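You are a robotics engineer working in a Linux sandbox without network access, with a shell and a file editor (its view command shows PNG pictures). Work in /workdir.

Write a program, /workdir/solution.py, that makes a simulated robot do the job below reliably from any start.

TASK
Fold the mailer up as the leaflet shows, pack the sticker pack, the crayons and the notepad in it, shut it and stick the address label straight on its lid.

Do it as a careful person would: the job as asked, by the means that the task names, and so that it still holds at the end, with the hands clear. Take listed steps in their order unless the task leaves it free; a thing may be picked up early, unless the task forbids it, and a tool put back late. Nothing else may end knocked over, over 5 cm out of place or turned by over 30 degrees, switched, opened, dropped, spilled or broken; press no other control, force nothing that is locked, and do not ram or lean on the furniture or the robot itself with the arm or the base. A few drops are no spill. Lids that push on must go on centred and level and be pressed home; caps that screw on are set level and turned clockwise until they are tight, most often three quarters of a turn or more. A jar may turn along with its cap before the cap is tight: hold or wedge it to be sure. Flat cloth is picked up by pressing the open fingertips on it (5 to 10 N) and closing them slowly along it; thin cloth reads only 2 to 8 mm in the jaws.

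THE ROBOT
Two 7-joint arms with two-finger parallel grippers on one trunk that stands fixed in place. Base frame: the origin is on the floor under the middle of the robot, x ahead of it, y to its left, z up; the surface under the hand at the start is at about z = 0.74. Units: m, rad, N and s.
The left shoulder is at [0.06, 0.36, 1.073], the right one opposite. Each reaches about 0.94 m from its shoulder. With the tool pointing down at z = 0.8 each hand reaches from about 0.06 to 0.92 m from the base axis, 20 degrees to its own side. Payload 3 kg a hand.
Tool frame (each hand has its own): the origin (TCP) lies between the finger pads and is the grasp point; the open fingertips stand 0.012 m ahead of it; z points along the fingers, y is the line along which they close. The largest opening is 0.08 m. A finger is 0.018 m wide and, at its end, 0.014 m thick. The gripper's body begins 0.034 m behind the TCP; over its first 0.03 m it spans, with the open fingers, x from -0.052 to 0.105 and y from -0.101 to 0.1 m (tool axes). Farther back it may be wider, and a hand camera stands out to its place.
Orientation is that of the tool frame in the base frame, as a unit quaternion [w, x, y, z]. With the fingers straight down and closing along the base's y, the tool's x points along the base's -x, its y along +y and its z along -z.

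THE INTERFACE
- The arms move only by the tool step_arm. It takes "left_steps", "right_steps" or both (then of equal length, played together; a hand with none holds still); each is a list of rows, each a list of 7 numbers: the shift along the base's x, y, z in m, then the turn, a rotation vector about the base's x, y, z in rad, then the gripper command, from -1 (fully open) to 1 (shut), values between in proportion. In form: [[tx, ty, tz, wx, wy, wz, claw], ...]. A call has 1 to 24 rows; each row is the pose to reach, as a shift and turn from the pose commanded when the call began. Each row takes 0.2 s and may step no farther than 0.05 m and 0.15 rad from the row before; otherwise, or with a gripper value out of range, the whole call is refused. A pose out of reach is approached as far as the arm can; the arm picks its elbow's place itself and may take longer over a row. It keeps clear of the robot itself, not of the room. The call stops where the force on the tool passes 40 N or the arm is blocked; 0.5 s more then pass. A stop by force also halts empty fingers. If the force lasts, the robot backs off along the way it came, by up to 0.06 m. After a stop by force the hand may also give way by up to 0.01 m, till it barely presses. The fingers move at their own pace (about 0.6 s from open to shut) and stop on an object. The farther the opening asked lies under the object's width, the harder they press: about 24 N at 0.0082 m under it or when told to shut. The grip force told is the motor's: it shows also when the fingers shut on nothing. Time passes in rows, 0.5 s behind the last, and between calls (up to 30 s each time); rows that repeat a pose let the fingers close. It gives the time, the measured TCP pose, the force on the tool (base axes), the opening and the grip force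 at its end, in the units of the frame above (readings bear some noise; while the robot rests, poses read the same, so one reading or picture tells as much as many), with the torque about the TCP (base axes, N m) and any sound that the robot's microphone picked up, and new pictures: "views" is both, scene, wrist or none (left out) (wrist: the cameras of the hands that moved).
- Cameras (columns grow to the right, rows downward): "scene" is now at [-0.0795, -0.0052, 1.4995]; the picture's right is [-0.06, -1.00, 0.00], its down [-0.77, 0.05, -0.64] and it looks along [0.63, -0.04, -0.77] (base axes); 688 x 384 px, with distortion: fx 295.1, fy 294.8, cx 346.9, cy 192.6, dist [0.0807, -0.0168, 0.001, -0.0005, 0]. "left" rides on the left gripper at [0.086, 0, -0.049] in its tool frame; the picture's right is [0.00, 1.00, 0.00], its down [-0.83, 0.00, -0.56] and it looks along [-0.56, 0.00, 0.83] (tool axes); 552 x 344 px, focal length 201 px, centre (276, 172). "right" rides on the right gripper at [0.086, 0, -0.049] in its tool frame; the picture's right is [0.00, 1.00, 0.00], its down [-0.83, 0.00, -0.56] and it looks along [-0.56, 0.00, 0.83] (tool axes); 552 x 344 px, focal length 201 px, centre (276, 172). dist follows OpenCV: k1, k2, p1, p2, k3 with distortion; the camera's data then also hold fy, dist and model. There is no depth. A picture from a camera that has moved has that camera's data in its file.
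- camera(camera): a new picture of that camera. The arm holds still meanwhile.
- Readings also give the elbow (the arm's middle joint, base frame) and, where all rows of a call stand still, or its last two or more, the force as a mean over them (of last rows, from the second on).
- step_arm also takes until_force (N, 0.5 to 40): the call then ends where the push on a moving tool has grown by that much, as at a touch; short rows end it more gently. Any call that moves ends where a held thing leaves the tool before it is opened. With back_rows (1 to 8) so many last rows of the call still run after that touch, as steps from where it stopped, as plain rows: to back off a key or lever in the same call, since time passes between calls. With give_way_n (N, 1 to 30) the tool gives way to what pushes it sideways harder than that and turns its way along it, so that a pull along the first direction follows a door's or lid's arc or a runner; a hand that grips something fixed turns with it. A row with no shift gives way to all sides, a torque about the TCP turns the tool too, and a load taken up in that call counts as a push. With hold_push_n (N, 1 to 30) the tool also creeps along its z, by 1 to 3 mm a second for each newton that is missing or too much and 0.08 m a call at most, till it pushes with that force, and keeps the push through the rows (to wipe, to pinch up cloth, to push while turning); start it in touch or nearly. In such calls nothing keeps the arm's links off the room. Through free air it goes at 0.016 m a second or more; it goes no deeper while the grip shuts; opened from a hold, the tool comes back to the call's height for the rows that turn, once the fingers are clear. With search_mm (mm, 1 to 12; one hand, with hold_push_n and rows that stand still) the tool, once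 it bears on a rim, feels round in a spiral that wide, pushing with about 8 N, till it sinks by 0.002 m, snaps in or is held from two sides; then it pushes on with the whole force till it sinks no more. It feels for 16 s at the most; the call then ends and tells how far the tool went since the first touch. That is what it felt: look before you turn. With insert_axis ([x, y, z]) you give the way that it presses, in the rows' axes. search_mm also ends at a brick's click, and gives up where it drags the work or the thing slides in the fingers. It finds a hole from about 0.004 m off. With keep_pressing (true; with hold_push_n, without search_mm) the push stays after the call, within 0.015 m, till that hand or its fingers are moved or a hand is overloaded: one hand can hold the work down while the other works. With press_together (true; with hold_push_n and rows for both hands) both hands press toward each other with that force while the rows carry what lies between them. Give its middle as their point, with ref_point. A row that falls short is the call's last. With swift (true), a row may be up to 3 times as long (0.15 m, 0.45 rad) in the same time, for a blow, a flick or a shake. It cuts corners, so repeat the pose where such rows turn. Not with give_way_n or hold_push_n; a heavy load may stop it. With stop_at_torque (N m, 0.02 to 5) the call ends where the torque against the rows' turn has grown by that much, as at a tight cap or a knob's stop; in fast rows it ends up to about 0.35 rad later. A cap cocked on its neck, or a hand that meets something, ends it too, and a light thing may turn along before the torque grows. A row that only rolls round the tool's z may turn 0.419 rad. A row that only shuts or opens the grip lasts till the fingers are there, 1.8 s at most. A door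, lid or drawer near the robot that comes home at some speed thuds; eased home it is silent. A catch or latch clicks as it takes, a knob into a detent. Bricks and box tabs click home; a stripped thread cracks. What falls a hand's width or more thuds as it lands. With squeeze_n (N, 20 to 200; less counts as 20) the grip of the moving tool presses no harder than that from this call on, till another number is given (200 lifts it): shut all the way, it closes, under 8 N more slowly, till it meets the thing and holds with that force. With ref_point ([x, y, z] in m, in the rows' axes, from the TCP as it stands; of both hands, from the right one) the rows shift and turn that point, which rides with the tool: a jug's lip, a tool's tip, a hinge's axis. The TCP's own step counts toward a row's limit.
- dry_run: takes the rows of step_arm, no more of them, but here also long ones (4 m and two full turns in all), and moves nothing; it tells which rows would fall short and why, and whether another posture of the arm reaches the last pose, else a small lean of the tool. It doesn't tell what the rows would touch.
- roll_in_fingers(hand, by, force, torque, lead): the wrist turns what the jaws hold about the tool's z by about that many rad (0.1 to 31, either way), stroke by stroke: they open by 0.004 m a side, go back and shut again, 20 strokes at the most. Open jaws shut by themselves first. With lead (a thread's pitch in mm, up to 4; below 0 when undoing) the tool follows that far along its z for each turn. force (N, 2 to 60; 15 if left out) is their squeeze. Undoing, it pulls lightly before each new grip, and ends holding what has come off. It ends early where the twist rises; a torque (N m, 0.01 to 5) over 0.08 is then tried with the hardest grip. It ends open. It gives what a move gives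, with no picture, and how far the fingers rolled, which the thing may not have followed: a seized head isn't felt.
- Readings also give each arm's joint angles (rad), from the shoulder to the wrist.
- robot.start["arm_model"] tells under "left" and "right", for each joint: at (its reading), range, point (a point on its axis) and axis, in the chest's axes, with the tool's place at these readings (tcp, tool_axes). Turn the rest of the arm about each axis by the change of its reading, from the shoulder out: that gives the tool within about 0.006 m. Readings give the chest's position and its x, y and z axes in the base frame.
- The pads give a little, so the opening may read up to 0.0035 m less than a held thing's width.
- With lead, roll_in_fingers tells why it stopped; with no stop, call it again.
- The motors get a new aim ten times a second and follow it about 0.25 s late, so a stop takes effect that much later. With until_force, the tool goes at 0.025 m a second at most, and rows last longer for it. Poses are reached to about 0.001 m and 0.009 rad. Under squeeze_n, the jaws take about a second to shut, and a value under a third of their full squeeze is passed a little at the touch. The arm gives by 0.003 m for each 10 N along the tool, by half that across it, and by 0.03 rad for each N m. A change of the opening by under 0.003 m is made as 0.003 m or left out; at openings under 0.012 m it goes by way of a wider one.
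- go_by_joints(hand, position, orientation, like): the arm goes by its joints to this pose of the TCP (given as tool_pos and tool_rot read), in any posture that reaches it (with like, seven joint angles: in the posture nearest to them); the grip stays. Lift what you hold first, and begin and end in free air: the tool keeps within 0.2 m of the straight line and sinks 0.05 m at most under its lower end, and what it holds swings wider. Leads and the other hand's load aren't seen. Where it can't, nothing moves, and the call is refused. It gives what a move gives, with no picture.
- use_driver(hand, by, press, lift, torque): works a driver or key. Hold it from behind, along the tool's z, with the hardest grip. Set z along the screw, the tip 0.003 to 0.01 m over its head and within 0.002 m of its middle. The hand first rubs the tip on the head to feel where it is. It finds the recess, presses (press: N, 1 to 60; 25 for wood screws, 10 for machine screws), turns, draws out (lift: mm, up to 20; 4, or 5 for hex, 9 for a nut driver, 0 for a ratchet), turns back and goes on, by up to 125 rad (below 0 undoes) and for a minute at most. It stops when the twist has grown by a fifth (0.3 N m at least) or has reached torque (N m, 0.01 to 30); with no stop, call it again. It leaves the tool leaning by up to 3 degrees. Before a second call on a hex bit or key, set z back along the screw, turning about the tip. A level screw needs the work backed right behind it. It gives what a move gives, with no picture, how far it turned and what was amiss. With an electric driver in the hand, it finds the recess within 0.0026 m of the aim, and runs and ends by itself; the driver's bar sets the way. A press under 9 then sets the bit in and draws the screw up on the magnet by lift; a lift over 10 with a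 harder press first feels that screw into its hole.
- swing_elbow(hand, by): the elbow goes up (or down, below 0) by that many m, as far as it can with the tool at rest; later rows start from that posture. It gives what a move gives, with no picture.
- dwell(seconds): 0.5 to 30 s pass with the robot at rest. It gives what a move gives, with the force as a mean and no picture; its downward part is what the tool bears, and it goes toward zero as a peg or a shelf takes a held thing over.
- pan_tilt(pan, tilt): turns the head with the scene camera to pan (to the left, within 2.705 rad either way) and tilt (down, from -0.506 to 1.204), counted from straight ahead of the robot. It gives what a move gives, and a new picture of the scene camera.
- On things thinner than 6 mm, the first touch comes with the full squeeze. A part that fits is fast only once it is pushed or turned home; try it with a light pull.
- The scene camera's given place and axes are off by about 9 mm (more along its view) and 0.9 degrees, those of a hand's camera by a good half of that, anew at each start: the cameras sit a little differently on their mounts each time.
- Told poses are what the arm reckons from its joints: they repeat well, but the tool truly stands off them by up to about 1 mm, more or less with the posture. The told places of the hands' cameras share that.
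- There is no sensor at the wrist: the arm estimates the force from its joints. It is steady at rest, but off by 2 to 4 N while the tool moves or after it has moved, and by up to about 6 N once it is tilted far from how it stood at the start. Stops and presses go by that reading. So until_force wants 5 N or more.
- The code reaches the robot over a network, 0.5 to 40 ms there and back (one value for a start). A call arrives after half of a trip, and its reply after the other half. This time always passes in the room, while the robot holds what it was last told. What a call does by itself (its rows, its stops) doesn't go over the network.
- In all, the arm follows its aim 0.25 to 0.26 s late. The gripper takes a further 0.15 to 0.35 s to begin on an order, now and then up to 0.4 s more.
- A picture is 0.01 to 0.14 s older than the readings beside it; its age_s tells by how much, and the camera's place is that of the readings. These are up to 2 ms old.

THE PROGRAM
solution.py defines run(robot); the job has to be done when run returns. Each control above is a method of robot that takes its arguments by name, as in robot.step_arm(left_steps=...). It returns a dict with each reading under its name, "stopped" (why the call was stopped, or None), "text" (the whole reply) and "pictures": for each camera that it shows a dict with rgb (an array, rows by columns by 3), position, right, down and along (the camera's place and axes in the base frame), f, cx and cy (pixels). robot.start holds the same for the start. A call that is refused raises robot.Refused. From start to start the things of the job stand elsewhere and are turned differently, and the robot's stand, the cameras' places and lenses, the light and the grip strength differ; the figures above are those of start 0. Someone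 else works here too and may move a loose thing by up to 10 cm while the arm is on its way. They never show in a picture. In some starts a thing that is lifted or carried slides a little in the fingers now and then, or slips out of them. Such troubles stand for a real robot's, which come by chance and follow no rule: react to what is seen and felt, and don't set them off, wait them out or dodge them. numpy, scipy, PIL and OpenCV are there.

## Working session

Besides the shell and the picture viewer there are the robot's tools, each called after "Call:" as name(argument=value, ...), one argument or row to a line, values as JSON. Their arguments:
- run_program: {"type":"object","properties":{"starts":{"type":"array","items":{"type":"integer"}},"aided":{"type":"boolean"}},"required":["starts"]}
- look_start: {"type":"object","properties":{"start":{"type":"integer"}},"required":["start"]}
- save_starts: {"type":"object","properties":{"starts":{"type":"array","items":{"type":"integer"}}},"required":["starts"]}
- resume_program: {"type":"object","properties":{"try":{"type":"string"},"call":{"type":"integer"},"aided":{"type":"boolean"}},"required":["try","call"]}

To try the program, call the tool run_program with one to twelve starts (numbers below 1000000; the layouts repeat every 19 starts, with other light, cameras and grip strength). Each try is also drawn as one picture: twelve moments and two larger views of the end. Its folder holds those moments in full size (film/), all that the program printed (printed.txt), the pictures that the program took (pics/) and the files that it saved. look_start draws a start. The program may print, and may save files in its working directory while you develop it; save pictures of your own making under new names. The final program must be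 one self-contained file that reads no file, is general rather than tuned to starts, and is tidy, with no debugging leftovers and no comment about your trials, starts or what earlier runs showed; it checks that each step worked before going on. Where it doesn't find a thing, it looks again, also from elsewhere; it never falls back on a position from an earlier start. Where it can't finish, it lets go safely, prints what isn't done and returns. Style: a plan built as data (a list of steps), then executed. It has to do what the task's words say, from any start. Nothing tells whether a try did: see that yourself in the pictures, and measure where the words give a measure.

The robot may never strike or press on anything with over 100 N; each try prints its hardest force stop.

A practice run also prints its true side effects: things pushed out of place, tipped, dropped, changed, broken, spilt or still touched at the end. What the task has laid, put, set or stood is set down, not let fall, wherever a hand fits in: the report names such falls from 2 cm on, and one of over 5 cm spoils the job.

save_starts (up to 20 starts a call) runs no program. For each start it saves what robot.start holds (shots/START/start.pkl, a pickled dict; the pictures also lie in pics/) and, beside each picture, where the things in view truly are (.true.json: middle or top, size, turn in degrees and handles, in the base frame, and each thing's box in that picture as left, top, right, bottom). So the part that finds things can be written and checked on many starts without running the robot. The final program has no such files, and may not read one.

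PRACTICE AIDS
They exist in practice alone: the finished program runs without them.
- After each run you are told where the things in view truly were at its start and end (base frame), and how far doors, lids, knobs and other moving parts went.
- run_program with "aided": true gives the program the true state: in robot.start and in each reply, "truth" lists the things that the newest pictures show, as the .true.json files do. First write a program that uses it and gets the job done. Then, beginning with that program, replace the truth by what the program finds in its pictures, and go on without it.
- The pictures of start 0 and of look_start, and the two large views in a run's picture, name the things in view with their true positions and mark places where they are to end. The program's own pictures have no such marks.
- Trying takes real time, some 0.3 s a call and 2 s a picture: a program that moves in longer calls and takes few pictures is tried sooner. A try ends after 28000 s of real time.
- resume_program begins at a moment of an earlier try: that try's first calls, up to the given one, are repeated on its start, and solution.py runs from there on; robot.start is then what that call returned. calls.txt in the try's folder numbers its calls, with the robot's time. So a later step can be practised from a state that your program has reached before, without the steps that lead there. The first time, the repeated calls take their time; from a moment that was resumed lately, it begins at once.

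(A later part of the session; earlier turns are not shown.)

```bash
cd /workdir && cat src/d_bench.py
```

```text
# ---------------------------------------------------------------- looking about and moving the mailer

INWARD, AHEAD, OUTWARD, BEHIND = 180.0, 90.0, 0.0, 270.0     # bearings in a hand's own frame
CAMERAS = ("scene", *HANDS)
ELBOWS_UP = (0.08, -0.32, 0.0, 2.79, 0.0, 0.67, 0.08)
HOLD_POSTURE = (0.8, 0.2, -0.1, 2.7, 1.0, 0.5, -1.9)
LOOKOUTS = ((0.40, 0.34), (0.52, 0.42), (0.42, 0.47), (0.60, 0.33))     # x and sideways distance, m
TRAY_FLOOR = TABLE + 0.004
FEEDER_TOP = TABLE + 0.075
OVERHANG = 29.0             # mm of the front wall that stick out over the table's edge
GOOD_FIT = 0.62             # share of the mailer's outline that has to match the views

# The room that a step needs round the mailer, as (X from, X to, Y from, Y to, what it passes above), in mm.
# X runs out to the side of the hand that does the step.
BOX = [(-102, 102, -62, 62, LOW), (-140, 140, 40, 110, OVER_TRAY), (-90, 90, 110, 135, OVER_FEEDER)]
FLAPS = [(-222, 222, -60, 60, LOW), (-150, 150, -115, 115, LOW)]
SLIDE_ROOM = [(190, 260, -10, 40, OVER_TRAY)]
BLANK = FLAPS + [(-136, 136, 140, 210, LOW), (-83, 83, 210, 283, LOW)]


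class Bench:
    """What is known of the table and of the mailer on it, and the ways to shift the mailer."""

    def __init__(self, robot):
        self.robot, self.arms = robot, Arms(robot)
        self.mounts = {camera: np.zeros(6) for camera in CAMERAS}
        self.gains = {}
        self.mailer = Frame((0.5, 0.0, TABLE), -90)     # the frame of the mailer's base
        self.bends = {}                                 # degrees that each crease is bent
        self.unsure = set()                             # creases that were bent since the last check
        self.edge = self.room = self.label = None
        self.items = {}
        self.holder, self.lean = None, 0.0              # the hand that pinches the front wall
        self.loads = {}                                 # for each hand, what it carries and the pose where it took that
        self.attempt = 0

    # -- looking

    def look(self, *cameras):
        views = []
        for camera in cameras:
            picture = self.robot.camera(camera=camera)["pictures"][camera]
            if camera not in self.gains:
                self.gains[camera] = white_balance(picture)
            views.append(View(camera, picture, self.mounts[camera], self.gains[camera]))
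        return views

    def expect(self, bends):
        """Notes the bends that a move is about to leave in the card."""
        self.bends.update(bends)
        self.unsure.update(name for name in bends if not name.endswith(("wall top", "inner wall")))

    def free_hands(self):
        return [hand for hand in HANDS if hand != self.holder]

    def parked(self, hand, mailer=None, shift=0.0):
        """A pose clear of the mailer from which the hand's camera sees it."""
        x, y, _ = (mailer or self.mailer).origin
        y = min(y - 0.33, -0.3) if hand == "right" else np.clip(y + 0.33, 0.27, 0.43)
        frame = Frame((np.clip(x - 0.05, 0.42, 0.48), y, TABLE), -90, SIDE[hand])
        return frame.pose((0, -shift, 200 + shift), attitude(-50), self.arms.aim[hand].gap if hand in self.loads else WIDEST)

    def aside(self, hand, pose, outward, up=0.0):
        return shifted(pose, self.mailer.of(hand).axes @ (outward, 0, up))

    def park(self, shift=0.0):
        self.retire({hand: self.parked(hand, shift=shift) for hand in self.free_hands()})

    def retire(self, poses):
        """Takes hands that are clear of everything to these poses, with the elbows up and the wrists unwound."""
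        arms = self.arms
        away = [hand for hand, pose in poses.items() if np.linalg.norm(arms.aim[hand].place - pose.place) > 0.06]
        for hand in list(filter(arms.wound_up, away)):
            arms.take_posture(hand, ELBOWS_UP, shifted(poses[hand], (0, -50 * SIDE[hand], 50)))
            away.remove(hand)
        arms.move({hand: [pose] for hand, pose in poses.items()}, rest=1)
        for hand in filter(arms.wound_up, away):
            arms.take_posture(hand, ELBOWS_UP)

    def lookout(self, hand, number):
        x, aside = LOOKOUTS[number % len(LOOKOUTS)]
        aside = max(aside, 0.3 - SIDE[hand] * self.mailer.origin[1] * bool(self.bends))
        return Frame((x, 0, TABLE), -90, SIDE[hand]).pose((1000 * aside, 0, 240), attitude(BEHIND), WIDEST)

    def seek(self, hand, what, find, views=()):
        """Finds a thing in the views at hand, else in new ones from other places."""
        for number in range(len(LOOKOUTS) + 1):
            if number:
                self.arms.go(hand, self.lookout(hand, number - 1), rest=1)
                views = self.look(hand, "scene")
            found = next(filter(None, map(find, views)), None)
            if found:
                return found
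        raise Trouble(f"the {what} is nowhere to be seen")

    def seek_item(self, name, views=()):
        self.items[name] = self.seek("left", name, lambda view: find_item(view, ITEMS[name], TRAY_FLOOR, 5.0), views)

    def seek_label(self, views=()):
        plane = Frame((0.58, -0.38, FEEDER_TOP), -90)
        self.label = self.seek("right", "label", lambda view: find_label(view, plane, 300), views)

    def survey(self):
        """Finds everything on the table. Seen from three sides, the flat blank also shows how the cameras sit."""
        arms = self.arms
        self.retire({hand: self.lookout(hand, self.attempt) for hand in HANDS})
        self.robot.pan_tilt(pan=0.0, tilt=0.92)
        views = self.look(*CAMERAS)
        guesses = [search_mailer(views, Frame((0.5, 0.0, TABLE), yaw), {}, 240, 30) for yaw in range(0, 360, 60)]
        fits = [fit_mailer(views, guess, {}, mounts=self.mounts, reaches=(14, 10, 6, 3)) for guess in guesses]
        self.mailer = max(fits, key=lambda fit: fit[2])[0]
        square = Frame(self.mailer.origin, -90)
        for at, camera in (((140, -70, 240), -60), ((140, 30, 180), 10)):
            arms.move({hand: [square.of(hand).pose(at, attitude(camera), WIDEST)] for hand in HANDS}, rest=2)
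            views += self.look(*HANDS)
        self.mailer, _, share = fit_mailer(views, self.mailer, {}, mounts=self.mounts, reaches=(14, 10, 6, 3, 2, 2))
        self.edge = find_table_edge(views, self.mailer.origin[1])
        if share < 0.8 or self.edge is None:
            raise Trouble("the blank and the table's edge are not clearly seen")
        for name in ITEMS:
            self.seek_item(name, [view for view in views if view.camera == "left"])
        self.seek_label([view for view in views if view.camera == "right"])
        self.room = Room(views, self.edge, np.mean([item.origin for item in self.items.values()], axis=0), self.label.origin)

    def locate(self, *gauged):
        """Parks the free hands and finds the mailer, its lid's bends and those of the `gauged` creases."""
        for shift in (0, 50, 100):
            self.park(shift)
            views = self.look("scene", *self.free_hands())
            for reach in (0, 140):
                frame = search_mailer(views, self.mailer, self.bends, reach, 40) if reach else self.mailer
                frame, bends, share = self._match(views, frame, gauged)
                if share > GOOD_FIT:
                    self.mailer, self.bends = frame, bends
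                    return
        raise Trouble("the mailer is not clearly seen")

    def may_rock(self):
        """While the back wall is low, a raised front wall lets the mailer rest on its base or on its lid."""
        return "front wall" in self.bends and self.bends["back wall"] < 45

    def _match(self, views, frame, gauged):
        bends = dict(self.bends)
        gauged = ["base"] * self.may_rock() + [name for name in PANELS if name in gauged and name != "base"]
        loose = sorted({*gauged, "back wall", "lid"}) if bends else []
        for _ in range(2):
            for name in gauged:
                bends.update(gauge_bend(views, frame, bends, name))
            before = frame
            frame, bends, share = fit_mailer(views, frame, bends, loose)
            if share > GOOD_FIT and np.linalg.norm(before.local(frame.origin)) < 4:
                break
        return frame, bends, share

    def approach(self, routes, **options):
        """Takes the hands near the mailer and makes sure that it has not been moved meanwhile."""
        self.arms.move(routes, **options)
        if np.median([stray_share(view, self.mailer, self.bends) for view in self.look("scene", *self.free_hands())]) > 0.045:
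            raise Trouble("the mailer is no longer where it was")

    # -- choosing where the mailer is to stand

    @staticmethod
    def spots(places, hand, points):
        """For each place (x, y, yaw) of the mailer, where points (X, Y) of a hand's frame lie on the table."""
        spots = np.array([SIDE[hand] * x + 1j * y for x, y in points]) / 1000
        spots = places[:, :1] + 1j * places[:, 1:2] + np.exp(1j * np.radians(places[:, 2:])) * spots
        return np.stack([spots.real, spots.imag], -1)

    def place(self):
        return np.array([[*self.mailer.origin[:2], self.mailer.yaw]])

    def clearance(self, places, needs, hand="right"):
        """For each place of the mailer, the mm that are left round the room it needs."""
        gaps = [np.full(len(places), np.inf)]
        for x0, x1, y0, y1, level in needs:
            border = [(x, y) for x in span(x0, x1, 20) for y in span(y0, y1, 20) if x in (x0, x1) or y in (y0, y1)]
            gaps.append(self.room.gap(self.spots(places, hand, border), level).min(1))
        return np.min(gaps, axis=0)

    def cramp(self, places, hand):
        """For each place of the mailer, the mm by which that hand's wrist would come too near its shoulder."""
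        wrists = self.spots(places, hand, [(190, -110), (300, 0)]) - self.arms.chains[hand].points[1, :2]
        return np.maximum((320, 280) - 1000 * np.linalg.norm(wrists, axis=-1), 0).max(1)

    def best_place(self, xs, ys, yaws, liked, needs, hand, body, penalty):
        """The frame near `liked` that has room for the step, and for the mailer's `body` on the way there."""
        places = np.stack(np.meshgrid(xs, ys, yaws), -1).reshape(-1, 3)
        here = np.array([*self.mailer.origin[:2], np.mean(yaws) + wrap(self.mailer.yaw - np.mean(yaws))])
        on_way = np.min([self.clearance(here + (places - here) * share, body, hand) for share in (0.25, 0.5, 0.75)], axis=0)
        room = np.minimum(self.clearance(places, body + needs, hand), 22) + np.minimum(on_way, 8)
        x, y, yaw = places[np.argmin((((places - liked) / (0.018, 0.036, 5.0)) ** 2).sum(1) - 4 * room + penalty(places))]
        return Frame((x, y, TABLE), yaw)

    def work_place(self, needs, hand, body, hands=HANDS, crowding=lambda places: 0):
        def penalty(places):
            return sum(self.cramp(places, each) ** 2 for each in hands) / 12 + crowding(places)
        xs = span(max(0.36, self.edge + 0.075), 0.58, 0.01)
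        return self.best_place(xs, span(-0.26, 0.16, 0.01), span(-115, -65, 5), (0.47, 0.0, -90), needs, hand, body, penalty)

    # -- sliding the flat blank

    def bring_to_edge(self, needs, penalty):
        """Slides the blank till its front wall sticks out squarely over the table's edge."""
        x, ys = self.edge + (117 - OVERHANG) / 1000, span(-0.26, 0.16, 0.01)
        goal = self.best_place([x], ys, [-90], (x, -0.04, -90), needs, "right", [], penalty)
        for _ in range(9):
            across, ahead, _ = goal.local(self.mailer.origin)
            angle = wrap(goal.yaw - self.mailer.yaw)
            if abs(across) < 14 and abs(ahead) < 4 and abs(angle) < 3:
                return
            stop = goal
            if abs(angle) > 45:
                yaw = self.mailer.yaw + angle / np.ceil(abs(angle) / 45)
                stop = self.best_place(span(x - 0.02, x + 0.15, 0.01), ys, [yaw], (*goal.origin[:2], yaw), [], "right", BLANK, lambda places: 0)
            self.slide(stop)
            self.locate()
        raise Trouble("the blank does not follow the fingers")

    def slide(self, goal):
        """One stroke of both hands, pressed on the blank. It is longer by what the arms give and the fingers slip."""
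        arms, start = self.arms, self.mailer
        angle, shift = wrap(goal.yaw - start.yaw), goal.origin - start.origin
        angle = 1.35 * angle + np.clip(angle, -1, 1)
        shift *= 1.08 + 0.004 / max(np.linalg.norm(shift), 0.004)
        askew = wrap(start.yaw + angle / 2 + 90)
        askew -= np.clip(askew, *np.clip(30 - abs(angle) / 2, 0, 20) * np.array([-1, 1]))
        places = self.place() + np.outer((0, 0.5, 1), (*shift[:2], angle)) - (0, 0, askew)
        apart = {"left": 130, "right": 120 if self.clearance(places, SLIDE_ROOM).min() > 8 else 62}
        def fingers(hand, share, height):
            blank = Frame(start.origin + shift * share, start.yaw + angle * share)
            frame = Frame(blank.world((0, 15, 0)), blank.yaw - askew, SIDE[hand])
            return frame.pose((apart[hand], 0, height), attitude(OUTWARD, 12, OUTWARD))
        self.approach({hand: [fingers(hand, 0, 120)] for hand in HANDS})
        arms.move({hand: [fingers(hand, 0, 9)] for hand in HANDS})
        arms.move({hand: [fingers(hand, 0, 1)] for hand in HANDS}, pace=TOUCH)
        arms.move({hand: [fingers(hand, share, 1) for share in span(0, 1, 0.125)] for hand in HANDS}, pace=6, swing=0.05, may_stop=True)
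        arms.move({hand: [raised(arms.aim[hand], 90)] for hand in HANDS})

    # -- holding the mailer by its front wall

    def wall_grip(self, hand, frame=None, lift=0.0, gap=0.0):
        """The pose of a hand that pinches the front wall, with the mailer standing at `frame`."""
        at = (80 - self.lean / 5, -59, 46 + lift + self.lean / 15)
        return (frame or self.mailer).of(hand).pose(at, attitude(OUTWARD, self.lean, OUTWARD), gap, (0, 0, 0))

    def take_hold(self, hand, lean):
        if (self.holder, self.lean) == (hand, lean):
            return
        arms = self.arms
        if self.holder:
            self.let_go()
            self.locate()
        self.lean = lean
        around = self.wall_grip(hand, gap=56)
        before = shifted(around, -18 * self.mailer.axes[:, 1])
        arms.go(hand, self.parked(hand, shift=50))
        arms.take_posture(hand, HOLD_POSTURE, raised(shifted(before, self.mailer.of(hand).axes @ (35, -25, 0)), 80))
        self.approach({hand: [raised(before, 50)]})
        arms.go(hand, before, around, pace=25)
        self.holder = hand
        if not 1.0 < arms.grip(hand, 0) < 8.0:
            raise Trouble("the front wall is not between the fingers")
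        self.bends["front wall"] = 90

    def carry(self, goal):
        """Draws the mailer over the table to the goal and holds it down there."""
        hand, other = self.holder, OTHER[self.holder]
        if np.linalg.norm(self.mailer.local(goal.origin)) > 12 or abs(wrap(goal.yaw - self.mailer.yaw)) > 3:
            self.arms.move({hand: [self.wall_grip(hand, lift=2), self.wall_grip(hand, goal, 2)],
                            other: [self.arms.aim[other], self.parked(other, goal)]}, pace=14, swing=0.05)
            self.mailer = goal
        self.arms.go(hand, self.wall_grip(hand, lift=-3 - self.lean / 12), pace=2)
        if self.arms.opening(hand) < 1.0:
            raise Trouble("the front wall has slipped out of the fingers")
        self.locate()

    def let_go(self):
        hand, arms, ahead = self.holder, self.arms, self.mailer.axes[:, 1]
        self.holder = None
        arms.grip(hand, 56)
        before = shifted(arms.aim[hand], -18 * ahead)
        arms.go(hand, before, raised(before, 55), raised(shifted(before, self.mailer.of(hand).axes @ (35, -25, 0)), 80))

    def press(self, hand, pose, newtons):
        """Sets the fingers down on the card at `pose` and leans on it."""
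        self.arms.go(hand, raised(pose, 5))
        self.arms.go(hand, raised(pose, -GIVE * newtons), pace=TOUCH)
```

```bash
cd /workdir && cat src/e_job.py
```

```text
# ---------------------------------------------------------------- the job

SET_TIME = 25.0             # s that a crease is held over-bent, so that it stays folded
LABEL_POSTURE = (-0.7, 0.3, 0.3, 2.6, 1.7, 0.95, -0.7)
LID_TOP = 62.0
LABEL_ASIDE = 17.0          # mm that the leaflet shows the label right of the lid's middle
SHELF_ROOM = [(-302, -60, 222, 288, OVER_TRAY), (-178, -122, 222, 275, LOW)]
LID_ROOM = [(60, 284, 228, 298, OVER_TRAY), (158, 245, 225, 297, LOW), (120, 185, 145, 200, OVER_TRAY),
            (-335, -135, -25, 25, OVER_TRAY), (-225, -155, -105, 105, OVER_TRAY)]
HOLD_ROOM = [(-268, -90, -170, 45, OVER_TRAY), (-236, -180, -90, -35, LOW)]
EARS_ROOM = [(200, 268, -30, 100, LOW), (150, 305, -120, 100, OVER_TRAY), (100, 180, 100, 168, OVER_TRAY), (180, 290, 100, 170, OVER_FEEDER)]
SIDE_ROOM = [(100, 222, -60, 60, LOW), (200, 308, -75, -5, LOW), (200, 348, -78, 0, OVER_TRAY), (180, 240, -165, -78, OVER_TRAY),
             (40, 330, 60, 195, OVER_FEEDER)]
SHUT_ROOM = [(-300, 300, -85, -30, OVER_TRAY), (-35, 35, 60, 200, LOW), (-50, 50, 200, 260, OVER_FEEDER)]


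class Job(Bench):
    """The steps of the job, and the checks on them."""

    def require(self, bends):
        """Looks at the mailer and makes sure that these creases are bent at least so far."""
        self.locate(*bends)
        self.unsure.clear()
        for name, least in bends.items():
            if self.bends[name] < least:
                raise Trouble(f"the {name} stands at only {self.bends[name]:.0f} degrees")

    # -- the back wall

    def lid_shelf(self, angle, aside=0.0):
        """The pose of the open left hand whose lower finger carries the tuck flap, with the back wall bent by `angle`."""
        at = np.array([58 + aside, 59, -20]) + 205 * turn((1, 0, 0), angle)[:, 1]
        return self.mailer.of("left").pose(at, attitude(BEHIND, 48, OUTWARD), WIDEST, (0, -WIDEST / 2, FINGERTIP))

    def lid_pusher(self, hand, angle, aside=0.0, slack=0.0):
        """The pose of a finger behind the lid, with the back wall bent by `angle`."""
        radius = np.interp(angle, [90, 135], [200, 120])
        axes = attitude(BEHIND, np.interp(angle, [90, 135], [42, 22]), np.interp(angle, [80, 125], [0, 90]))
        _, along, normal = turn((1, 0, 0), angle).T
        at = np.array([np.interp(angle, [80, 115], [58, 0]) + aside, 59, 1.5]) + radius * along - (1.5 + slack) * normal
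        return self.mailer.of(hand).pose(at, axes, point=leading_corner(axes, normal))

    def make_room_for_walls(self):
        def crowding(places):
            room = np.max([self.clearance(places, LID_ROOM, hand) for hand in HANDS], axis=0)
            return self.cramp(places, "left") ** 2 / 60 - 4 * np.minimum(room, 22)
        self.bring_to_edge(BLANK + SHELF_ROOM, crowding)

    def start_back_wall(self):
        """Tips the blank over the table's edge, gets a finger under the lid and bends it up far enough to reach under later."""
        self.make_room_for_walls()
        arms, shelf = self.arms, self.lid_shelf
        tipper, on_base = (self.mailer.pose(at, attitude(BEHIND)) for at in ((-25, -113, 0), (0, -25, CARD)))
        self.approach({"right": [raised(on_base, 140), raised(tipper, 90)], "left": [raised(shelf(17, 38), 70)]})
        arms.move({"right": [raised(tipper, 9)], "left": [shelf(17, 38)]})
        arms.go("right", raised(tipper, -4), pace=3, rest=2)
        arms.go("left", shelf(17), pace=12)
        arms.go("right", raised(tipper, 20), pace=5)
        arms.go("right", raised(on_base, 40))
        self.press("right", on_base, 15)
        arms.go("left", *map(shelf, span(17, 60, 8)), pace=20, rest=2)
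        self.expect({"back wall": 22})
        arms.go("left", *map(shelf, span(60, 21, 8)), shelf(21, 100), pace=20)
        arms.move({"left": [raised(shelf(21, 100), 90)], "right": [raised(on_base, 120)]})

    def raise_back_wall(self):
        arms, rest = self.arms, self.bends["back wall"]
        hand = max(("right", "left"), key=lambda hand: min(self.clearance(self.place(), LID_ROOM, hand)[0], 20))
        helper, pusher = OTHER[hand], partial(self.lid_pusher, hand)
        lean = 20 * (helper == "right")     # upright so near its shoulder, that wrist would be in the lid's way
        holder = self.mailer.of(helper).pose((188, 0, CARD), attitude(OUTWARD, lean, OUTWARD), 70, (9 * (lean > 0), 0, FINGERTIP))
        self.approach({helper: [raised(holder, 120)]})
        self.press(helper, holder, 16)
        beside = pusher(rest, 47, 24)
        arms.go(hand, raised(beside, 110), beside)
        arms.go(hand, pusher(rest, 0, 24), pace=12)
        self.expect({"base": 0, "back wall": 84, "lid": 9})
        arms.go(hand, *map(pusher, span(rest, 154, 6)), pace=20)
        arms.wait(SET_TIME)
        arms.go(hand, *map(pusher, span(154, 82, 6)), pace=25)
        arms.move({hand: [pusher(82, 120)], helper: [raised(holder, 110)]})

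    # -- the front wall

    def wall_pusher(self, angle, slack=0.0):
        """The pose of a left finger under the front wall, bent by `angle`."""
        along, normal = (np.array([0, -np.cos(a), np.sin(a)]) for a in np.radians([angle, angle + 90]))
        axes = attitude(AHEAD, np.interp(angle, [0, 20], [30, 43]), BEHIND)
        at = np.array([35, -58, 1.5]) - (1.5 + slack) * normal
        at += 58 * along + 10 * axes[:, 2] if angle < 45 else 46 * along
        return self.mailer.of("left").pose(at, axes, point=leading_corner(axes, normal))

    def raise_front_wall(self):
        self.make_room_for_walls()
        arms, pusher = self.arms, self.wall_pusher
        holder = self.mailer.pose((25, 15, CARD), attitude(BEHIND, 42, AHEAD), point=(-9, 0, FINGERTIP))
        under = pusher(-1, 2)
        before = shifted(under, -12 * self.mailer.axes[:, 1])
        self.approach({"left": [raised(before, 70)], "right": [raised(holder, 100)]})
        arms.move({"left": [before, under], "right": [raised(holder, 30)]})
        self.press("right", holder, 16)
        self.expect({"front wall": 80})
        arms.go("left", *map(pusher, span(0, 143, 10)), pace=12)
        arms.wait(SET_TIME)
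        arms.go("left", *[pusher(angle, 2) for angle in span(143, 70, 10)], pace=20)
        clear = {"left": raised(pusher(70, 10), 90), "right": raised(holder, 130)}
        arms.move({hand: [pose, self.aside(hand, pose, 70, 20)] for hand, pose in clear.items()})

    # -- the ears

    def front_ear_pusher(self, hand, angle, slack=0.0):
        """The pose of a finger behind the front ear, bent by `angle`."""
        axes, normal = attitude(np.interp(angle, [40, 100], [-55, -75]), 8, -30), heading(angle + 90)
        at = (94.8, -59, 36) + np.interp(angle, [0, 60], [50, 42]) * heading(angle) - (CARD / 2 + slack) * normal
        return self.mailer.of(hand).pose(at, axes, point=leading_corner(axes, normal))

    def back_ear_pusher(self, hand, angle, slack=0.0):
        """The pose of a hand astride the back ear, bent by `angle`; it keeps in front of the lid."""
        camera, toward, gap = (np.interp(angle, [10, 40, 55, 70, 125, 150], values) for values in
                               ([12, -3, -35, -62, -85, -88], [12, 0, -18, -38, -45, -55], [70, 48, 34, 30, 30, 4]))
        axes, normal = attitude(camera, np.interp(angle, [110, 150], [30, 24]), toward), heading(-angle - 90)
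        hinge = (94.8, np.interp(angle, [60, 130], [60, 65]), 28)       # the back wall gives way
        at = hinge + np.interp(angle, [30, 85, 128], [46, 33, 47]) * heading(-angle) - (CARD / 2 + slack) * normal
        return self.mailer.of(hand).pose(at, axes, gap, (leading_corner(axes, normal)[0], -gap / 2, FINGERTIP))

    def fold_ears(self, hand):
        self.take_hold(OTHER[hand], lean=35)
        self.carry(self.work_place(EARS_ROOM + HOLD_ROOM, hand, FLAPS + BOX))
        for name, action in ((hand + " back ear", self.fold_back_ear), (hand + " front ear", self.fold_front_ear)):
            if self.bends.get(name, 0) < 70:
                self.expect({name: 84})
                action(hand)

    def fold_back_ear(self, hand):
        arms, pusher = self.arms, self.back_ear_pusher
        astride = pusher(hand, 0, 12 + 58 / np.tan(np.radians(np.clip(self.bends["back wall"], 68, 90))))
        above = raised(astride, 62)
        arms.go(hand, self.aside(hand, above, 40), above, astride)
        arms.go(hand, *[pusher(hand, angle) for angle in span(0, 163, 12)], pace=12, rest=3, may_stop=True)
        clear = pusher(hand, 78, 10)
        arms.go(hand, *[pusher(hand, angle, 3) for angle in span(163, 85, 15)], clear, drawn_back(clear, 50), pace=20)
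        arms.go(hand, shifted(arms.aim[hand], self.mailer.of(hand).axes @ (70, -20, 60)))
        self.park()

    def fold_front_ear(self, hand):
        arms, pusher = self.arms, self.front_ear_pusher
        arms.go(hand, raised(pusher(hand, 0, 14), 70), pusher(hand, 0, 14))
        arms.go(hand, *[pusher(hand, angle) for angle in span(0, 150, 15)], pace=12, rest=3)
        clear = pusher(hand, 68, 15)
        arms.go(hand, *[pusher(hand, angle, 3) for angle in span(150, 75, 15)], clear, raised(clear, 50), pace=20)

    # -- the sides

    def side_shelf(self, hand, tip, lean=42.0, gap=WIDEST, along=-42.0):
        """The pose of an open hand, leaning outward, with the outer finger's tip at `tip` (X, height)."""
        return self.mailer.of(hand).pose((tip[0], along, tip[1]), attitude(BEHIND, lean, OUTWARD), gap, (0, -gap / 2, FINGERTIP))

    def side_pusher(self, hand, angle):
        """The pose of the outer finger just above the outer wall, bent by `angle`."""
        tip = (98.3, 0) + 58 * heading(angle)[:2] + 27 * heading(angle + 36)[:2]
        return self.side_shelf(hand, tip, *(np.interp(angle, [25, 85], v) for v in ([42, 22], [WIDEST, 55], [-30, -5])))

    def roller(self, hand, pad, height, gap):
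        """The pose with the inner finger's pad at X = `pad` and its tip at that height."""
        return self.mailer.of(hand).pose((pad, -6, height), attitude(BEHIND), gap, (0, gap / 2, FINGERTIP))

    def fold_side(self, hand):
        first = self.bends.get(OTHER[hand] + " outer wall", 0) < 45
        self.take_hold(OTHER[hand], lean=35 if first else 0)
        self.carry(self.work_place(SIDE_ROOM + HOLD_ROOM * first, hand, BOX + (FLAPS if first else SIDE_ROOM)[:1]))
        if self.bends.get(hand + " outer wall", 0) < 25:
            self.raise_side(hand)
        if self.bends["back wall"] < 83:
            self.square_back_wall(hand)
        self.roll_side(hand)

    def raise_side(self, hand):
        """Tips the mailer to get a finger under the side flap, and bends the outer wall up."""
        arms, helper = self.arms, OTHER[hand]
        aside = self.side_shelf(hand, (232, 14))
        arms.go(hand, raised(aside, 60))
        arms.move({hand: [aside], helper: [self.wall_grip(helper, lift=40)]}, pace=12, rest=1)
        arms.go(hand, self.side_shelf(hand, (206, 14)), pace=8)
        arms.move({helper: [self.wall_grip(helper, lift=-3)], hand: [self.side_shelf(hand, (197, 27))]}, pace=8)
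        self.expect({hand + " outer wall": 40})
        arms.go(hand, *[self.side_pusher(hand, angle) for angle in span(12, 75, 8)], pace=10, rest=1)
        arms.go(hand, *[self.side_pusher(hand, angle) for angle in span(75, 28, 8)], pace=20)

    def square_back_wall(self, hand):
        """Pushes the lid from behind, so that the back wall stands as upright as its crease allows."""
        arms = self.arms
        def behind(angle, out):
            at = (out, 59 + 195 * np.cos(np.radians(angle)), 195)
            return self.mailer.of(hand).pose(at, attitude(BEHIND, 42, OUTWARD), point=(9, 14, FINGERTIP))
        back = min(68, self.bends["back wall"] - 4)
        arms.go(hand, opened(raised(arms.aim[hand], 50), 40), behind(95, 165), behind(back, 150), behind(back, 55))
        arms.go(hand, behind(103, 55), pace=12, rest=2)
        arms.go(hand, behind(80, 55), pace=12)
        arms.go(hand, behind(80, 165))
        self.bends["back wall"] = 86

    def roll_side(self, hand):
        """Rolls the inner wall over the ears, clamps it to the outer wall and presses it till its two tabs click into their slots."""
        arms, clicks = self.arms, self.arms.clicks
        def roller(*stations, **options):
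            arms.go(hand, *[self.roller(hand, *station) for station in stations], **options)
        rolling = (102, 79, 65), (84, 68, 65), (72, 58, 65), (62, 46, 65), (60, 28, 65), (62, 20, 65)
        roller((215, 150, 30), (210, 68, 30))
        roller((165, 78, 30), (125, 84, 30), *rolling, pace=7)
        self.expect(side_bends(hand, SPRUNG))
        roller((74, 20, 28), (86, 21, 18), pace=2)
        for height in (12, 11, 10, 9):
            roller((95, 22, 0), pace=2, rest=3)
            if arms.opening(hand) < 3 * CARD + 1.5:
                roller((95, height, 0), pace=2, rest=3, may_stop=True, squeeze_n=20)
                roller((95, 19, 0), pace=4, squeeze_n=200)
            roller((86, 21, 18), rest=2)
            if arms.clicks >= clicks + 2:
                roller((86, 9, 18), pace=2, rest=2, may_stop=True)
                roller((80, 24, 30), (80, 90, 30))
                break
        else:
            roller(*reversed(rolling), pace=12)
            if not self.attempt:
                raise Trouble("the tabs have not both clicked in")
        self.bends.update({hand + " front ear": 90, hand + " back ear": 90, **side_bends(hand, LATCHED)})
        roller((200, 140, 60))

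    # -- packing

    def make_room_to_pack(self):
        """Stands the box where the arm passes its open lid on the way to the tray."""
        def crowding(places):
            items = np.array([item.origin[:2] for item in self.items.values()]) - places[:, None, :2]
            left = -(items * np.stack([np.cos(np.radians(places[:, 2:])), np.sin(np.radians(places[:, 2:]))], -1)).sum(-1)
            return 1500 * np.maximum(0.28 - left.min(1), 0)
        self.take_hold("left", lean=0)
        self.carry(self.work_place([(-160, 160, -35, 35, OVER_TRAY)], "right", BOX, ["left"], crowding))
        self.let_go()

    @staticmethod
    def item_grip(frame, at, gap):
        return frame.pose(at, attitude(BEHIND, 10, BEHIND), gap)

    def pick_item(self, name):
        arms, item = self.arms, ITEMS[name]
        width = item.size[0]
        self.seek_item(name, self.look("left", "scene"))
        for _ in range(3):
            top = Frame(self.items[name].origin, wrap(self.items[name].yaw + 115, 180) - 115)
            arms.go("left", self.item_grip(top, (0, 0, 110), width + 14), rest=1)
            self.seek_item(name, self.look("left"))
            if np.linalg.norm(top.local(self.items[name].origin)) < 20:
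                break
        top = Frame(self.items[name].origin, top.yaw + wrap(self.items[name].yaw - top.yaw, 180))
        arms.go("left", self.item_grip(top, (0, 0, 25), width + 14))
        arms.go("left", self.item_grip(top, (0, 0, -8), width + 14), pace=10)
        if abs(arms.grip("left", width - 10) - width) > 5:
            raise Trouble(f"the {name} is not between the fingers")
        self.loads["left"] = name, arms.aim["left"]
        arms.go("left", raised(arms.aim["left"], 30), pace=15)

    def pack(self, name, x, floor):
        """Lays an item into the box at that X, on what is `floor` mm high there."""
        arms, (width, _, height) = self.arms, ITEMS[name].size
        if "left" not in self.loads:
            self.pick_item(name)
        def at(*point, gap=width - 10):
            return self.item_grip(self.mailer, point, gap)
        self.approach({"left": [at(-260, -50, 45), at(-165, -50, 45)]})
        arms.go("left", at(-160, -50, 82), at(x, -30, 82), at(x, -4, 78))
        arms.go("left", at(x, 0, 62), at(x, 2, floor + height - 7.5), pace=8)
        if abs(arms.opening("left") - width) > 5:
            raise Trouble(f"the {name} has slipped out of the fingers")
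        arms.grip("left", width + 8)
        del self.loads["left"]
        arms.go("left", at(x, -5, 70, gap=width + 8), at(x, -45, 110, gap=width + 8))

    def require_packed(self, name):
        for view in self.look("left"):
            pixels = item_pixels(view, ITEMS[name])
            if len(pixels) < 100 or (np.abs(self.mailer.local(view.at_height(pixels.mean(0), TABLE + 0.025))[:2]) > (75, 45)).any():
                raise Trouble(f"the {name} is not seen in the box")
        self.arms.go("left", self.item_grip(self.mailer, (-260, -50, 120), WIDEST))
        self.locate()

    # -- shutting

    def make_room_to_shut(self):
        if self.clearance(self.place(), SHUT_ROOM) < 12 or any(self.cramp(self.place(), hand) > 20 for hand in HANDS):
            self.take_hold("left", lean=0)
            self.carry(self.work_place(SHUT_ROOM, "right", BOX))
            self.let_go()
            self.locate()

    def on_panel(self, name, point, bends):
        """Where a point of the flat blank lies in the formed box with these further bends."""
        axes, shift = fold({"back wall": 90, **bends})[name]
        return axes @ np.array(point, float) + shift

    def flap_grip(self, hand, lid, flap=0.0, gap=0.0):
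        """The pose of a hand that pinches the tuck flap from above and leans on it, with the lid and the flap bent so far."""
        at = self.on_panel("tuck flap", (25, 258, CARD / 2), {"lid": lid, "tuck flap": flap}) - 2.5 * UP
        return self.mailer.of(hand).pose(at, turn((1, 0, 0), lid + flap) @ attitude(OUTWARD), gap)

    def hold_lid(self, hand):
        """Pinches the tuck flap and leans on it: the box is too light to stay where it is by itself."""
        arms, astride = self.arms, raised(self.flap_grip(hand, self.bends["lid"], gap=50), 2.5)
        self.approach({hand: [raised(arms.aim[hand], 70), raised(astride, 50)]})
        arms.go(hand, astride, pace=20)
        if not 1.0 < arms.grip(hand, 0) < 8.0:
            raise Trouble("the tuck flap is not between the fingers")
        arms.go(hand, raised(arms.aim[hand], -2.5))

    def wing_pusher(self, hand, angle, slack=0.0):
        """The pose of an open hand whose inner finger is behind a lid wing, bent by `angle`."""
        axes = attitude(BEHIND, 30, np.interp(angle, [0, 100], [-10, -38]))
        at = self.on_panel("right lid wing", (125, 192, -slack), {"lid": self.bends["lid"], "right lid wing": angle})
        return self.mailer.of(hand).pose(at, axes, WIDEST, (leading_corner(axes, heading(-angle - 90))[0], WIDEST / 2 + 14, FINGERTIP))

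    def fold_wing(self, hand):
        arms, helper, pusher = self.arms, OTHER[hand], partial(self.wing_pusher, hand)
        self.hold_lid(helper)
        behind = pusher(min(self.bends.get(hand + " lid wing", 0), 60), 14)
        arms.go(hand, self.aside(hand, behind, 60, 40), self.aside(hand, behind, 30), behind)
        self.expect({hand + " lid wing": 84})
        arms.go(hand, *map(pusher, span(0, 160, 12)), pace=10, rest=3)
        clear = pusher(72, 12)
        arms.go(hand, *[pusher(angle, 3) for angle in span(160, 80, 15)], clear, self.aside(hand, clear, 60, 30), pace=20)
        arms.go(helper, raised(arms.aim[helper], 2.5))
        arms.grip(helper, 40)
        arms.go(helper, raised(arms.aim[helper], 45), raised(self.parked(helper), 70))

    def flap_cage(self, lid, flap):
        """The pose of the open left hand with the tuck flap's edge in the corner between its palm and its front finger."""
        at = self.on_panel("tuck flap", (-25, 283, CARD / 2), {"lid": lid, "tuck flap": flap})
        return self.mailer.pose(at, attitude(INWARD, lid + flap / 4 - 3, BEHIND), 66, (0, -33, PALM))

    def crease_flap(self):
        """Starts the tuck flap's bend in a pinch and then presses its edge toward the lid's hinge, so that the lid stays up."""
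        arms, lid = self.arms, self.bends["lid"]
        self.hold_lid("left")
        self.expect({"tuck flap": 58})
        arms.go("left", *[self.flap_grip("left", lid * (1 - share), 32 * share) for share in span(0, 1, 0.25)], pace=8)
        arms.grip("left", 66)
        arms.go("left", raised(self.flap_cage(2, 14), 6), pace=10)
        arms.go("left", *[self.flap_cage(2, angle) for angle in span(14, 112, 12)], pace=5, rest=2)
        arms.go("left", *[self.flap_cage(2, angle) for angle in span(112, 50, 15)], raised(self.flap_cage(2, 50), 65), pace=15)
        arms.go("left", raised(self.parked("left"), 70))

    def lid_keeper(self, slope, behind=0.0):
        """The pose of the right hand with one finger on the lid, which gapes by `slope`, and one behind the box."""
        reach = min(52.5, 104 * np.cos(np.radians(slope)))
        at = (0, 59 - reach + behind, LID_TOP + reach * np.tan(np.radians(slope)))
        return self.mailer.pose(at, attitude(OUTWARD, 38, AHEAD), 70, (0, 35, FINGERTIP))

    def flap_pusher(self, slope, angle, slack=0.0):
        """The pose of the left fingers on the tuck flap, bent by `angle`. They slide up it, which keeps the lid from sinking."""
        axes = attitude(-48, 36, BEHIND)
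        at = self.on_panel("tuck flap", (0, 231.7 + np.interp(angle, [55, 105], [44, 33]), -slack), {"lid": 90 - slope, "tuck flap": angle})
        return self.mailer.of("left").pose(at, axes, point=leading_corner(axes, -turn((1, 0, 0), 90 - slope + angle)[:, 1]))

    def shut_lid(self):
        """Lowers the lid, pushes the tuck flap in behind the front wall and presses the lid home."""
        arms, keeper, pusher, gape = self.arms, self.lid_keeper, self.flap_pusher, 90 - self.bends["lid"]
        self.approach({"right": [self.aside("right", keeper(gape, 30), 150, 20)]})
        self.expect({"lid": 88, "tuck flap": 90})
        arms.go("right", keeper(gape, 30))
        arms.go("right", *[keeper(slope, np.interp(slope, [34, 60], [0, 8])) for slope in span(gape, 34, 4)], pace=8)
        arms.go("left", pusher(34, 55, 60), pusher(34, 55, 12))
        arms.go("left", *[pusher(34, angle) for angle in span(55, 112, 10)], pace=5)
        descent = (30, 113), (26, 112), (22, 109), (19, 105)
        arms.move({"left": [pusher(*stage) for stage in descent], "right": [keeper(slope) for slope, _ in descent]}, pace=4)
        arms.go("right", keeper(11), pace=2)
        clear = shifted(arms.aim["left"], -25 * self.mailer.axes[:, 1])
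        arms.go("left", clear, raised(clear, 45), pace=15)
        presser = self.mailer.of("left").pose((15, -44, LID_TOP), attitude(-60, 33, BEHIND), point=(9, 0, FINGERTIP))
        arms.go("left", raised(presser, 35), raised(presser, 16), pace=10)
        arms.go("right", keeper(30, 8), raised(keeper(30, 20), 60), self.aside("right", keeper(30, 20), 160, 100))
        arms.go("left", raised(presser, -4), pace=4, rest=10)
        arms.go("left", raised(presser, 80), pace=20)

    # -- the label

    @staticmethod
    def label_grip(frame, at, gap=0.0):
        """The pose of the right hand with its pads sloping down toward the label's far end and their foremost corner at `at`."""
        axes = turn(turn((1, 0, 0), -40) @ UP, 50) @ attitude(INWARD, 50, BEHIND)
        return frame.pose(at, axes, gap, (-9, 0, FINGERTIP))

    def peel_label(self):
        arms = self.arms
        arms.go("right", self.label.pose((0, -20, 130), attitude(BEHIND), 40), rest=2)
        self.seek_label(self.look("right"))
        grip = partial(self.label_grip, self.label)
        arms.go("right", self.label.pose((40, -70, 150), attitude(BEHIND), 40))
        arms.take_posture("right", LABEL_POSTURE, grip((0, -70, 90)))
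        arms.go("right", grip((0, -70, 3), 40))
        arms.go("right", grip((0, -28, 3), 40), pace=8)
        arms.go("right", grip((0, -28, 3)), rest=4)
        self.loads["right"] = "label", arms.aim["right"]
        arms.go("right", *[grip((0, y, z)) for y, z in ((-24, 15), (-18, 35), (-5, 60), (-5, 100))], pace=4)

    def stick_label(self):
        """Lays the label on the lid from its far end on and holds it down while the fingers leave it."""
        arms = self.arms
        if "right" not in self.loads:
            self.peel_label()
        def laying(slope, gap=0.0):
            at = np.array([LABEL_ASIDE, 43, LID_TOP]) - 72 * turn((1, 0, 0), -slope)[:, 1]
            return shifted(self.label_grip(self.mailer, at, gap), gap / 2 * self.mailer.axes @ turn((1, 0, 0), -40) @ UP)
        self.approach({"right": [self.aside("right", laying(46), 90, 70)]}, pace=25)
        arms.go("right", raised(laying(46), 25), pace=20)
        arms.go("right", *map(laying, span(46, 11, 7)), pace=3)
        holder = self.mailer.of("left").pose((10 - LABEL_ASIDE, 26, LID_TOP), attitude(OUTWARD, 27, OUTWARD), point=(9, 0, FINGERTIP))
        arms.go("left", self.aside("left", holder, 60, 70), raised(holder, 30))
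        self.press("left", holder, 14)
        arms.go("right", laying(11, 7), laying(11, 14), rest=3)
        del self.loads["right"]
        away = shifted(arms.aim["right"], -45 * self.mailer.axes[:, 1])
        arms.go("right", away, pace=4)
        arms.move({"right": [self.aside("right", away, 120, 120)], "left": [raised(holder, 40)]})
        self.retire({"right": self.parked("right")})

    def smooth_label(self):
        for y in (33, 16, 0, -16, -33):
            dab = self.mailer.pose((LABEL_ASIDE, y, LID_TOP), attitude(BEHIND), 14)
            self.arms.go("left", raised(dab, 22))
            self.arms.go("left", raised(dab, 4), raised(dab, -4), raised(dab, -4), raised(dab, 12), pace=5)
        self.arms.go("left", raised(dab, 110))

    def require_label(self):
        self.locate()
        lid = Frame(self.mailer.world((LABEL_ASIDE, 0, LID_TOP)), self.mailer.yaw)
        label = next(filter(None, (find_label(view, lid, 90) for view in self.look(*HANDS, "scene"))), None)
        if label is None or abs(wrap(label.yaw - lid.yaw, 180)) > 6:
            raise Trouble("the label is not seen straight on the lid")
```

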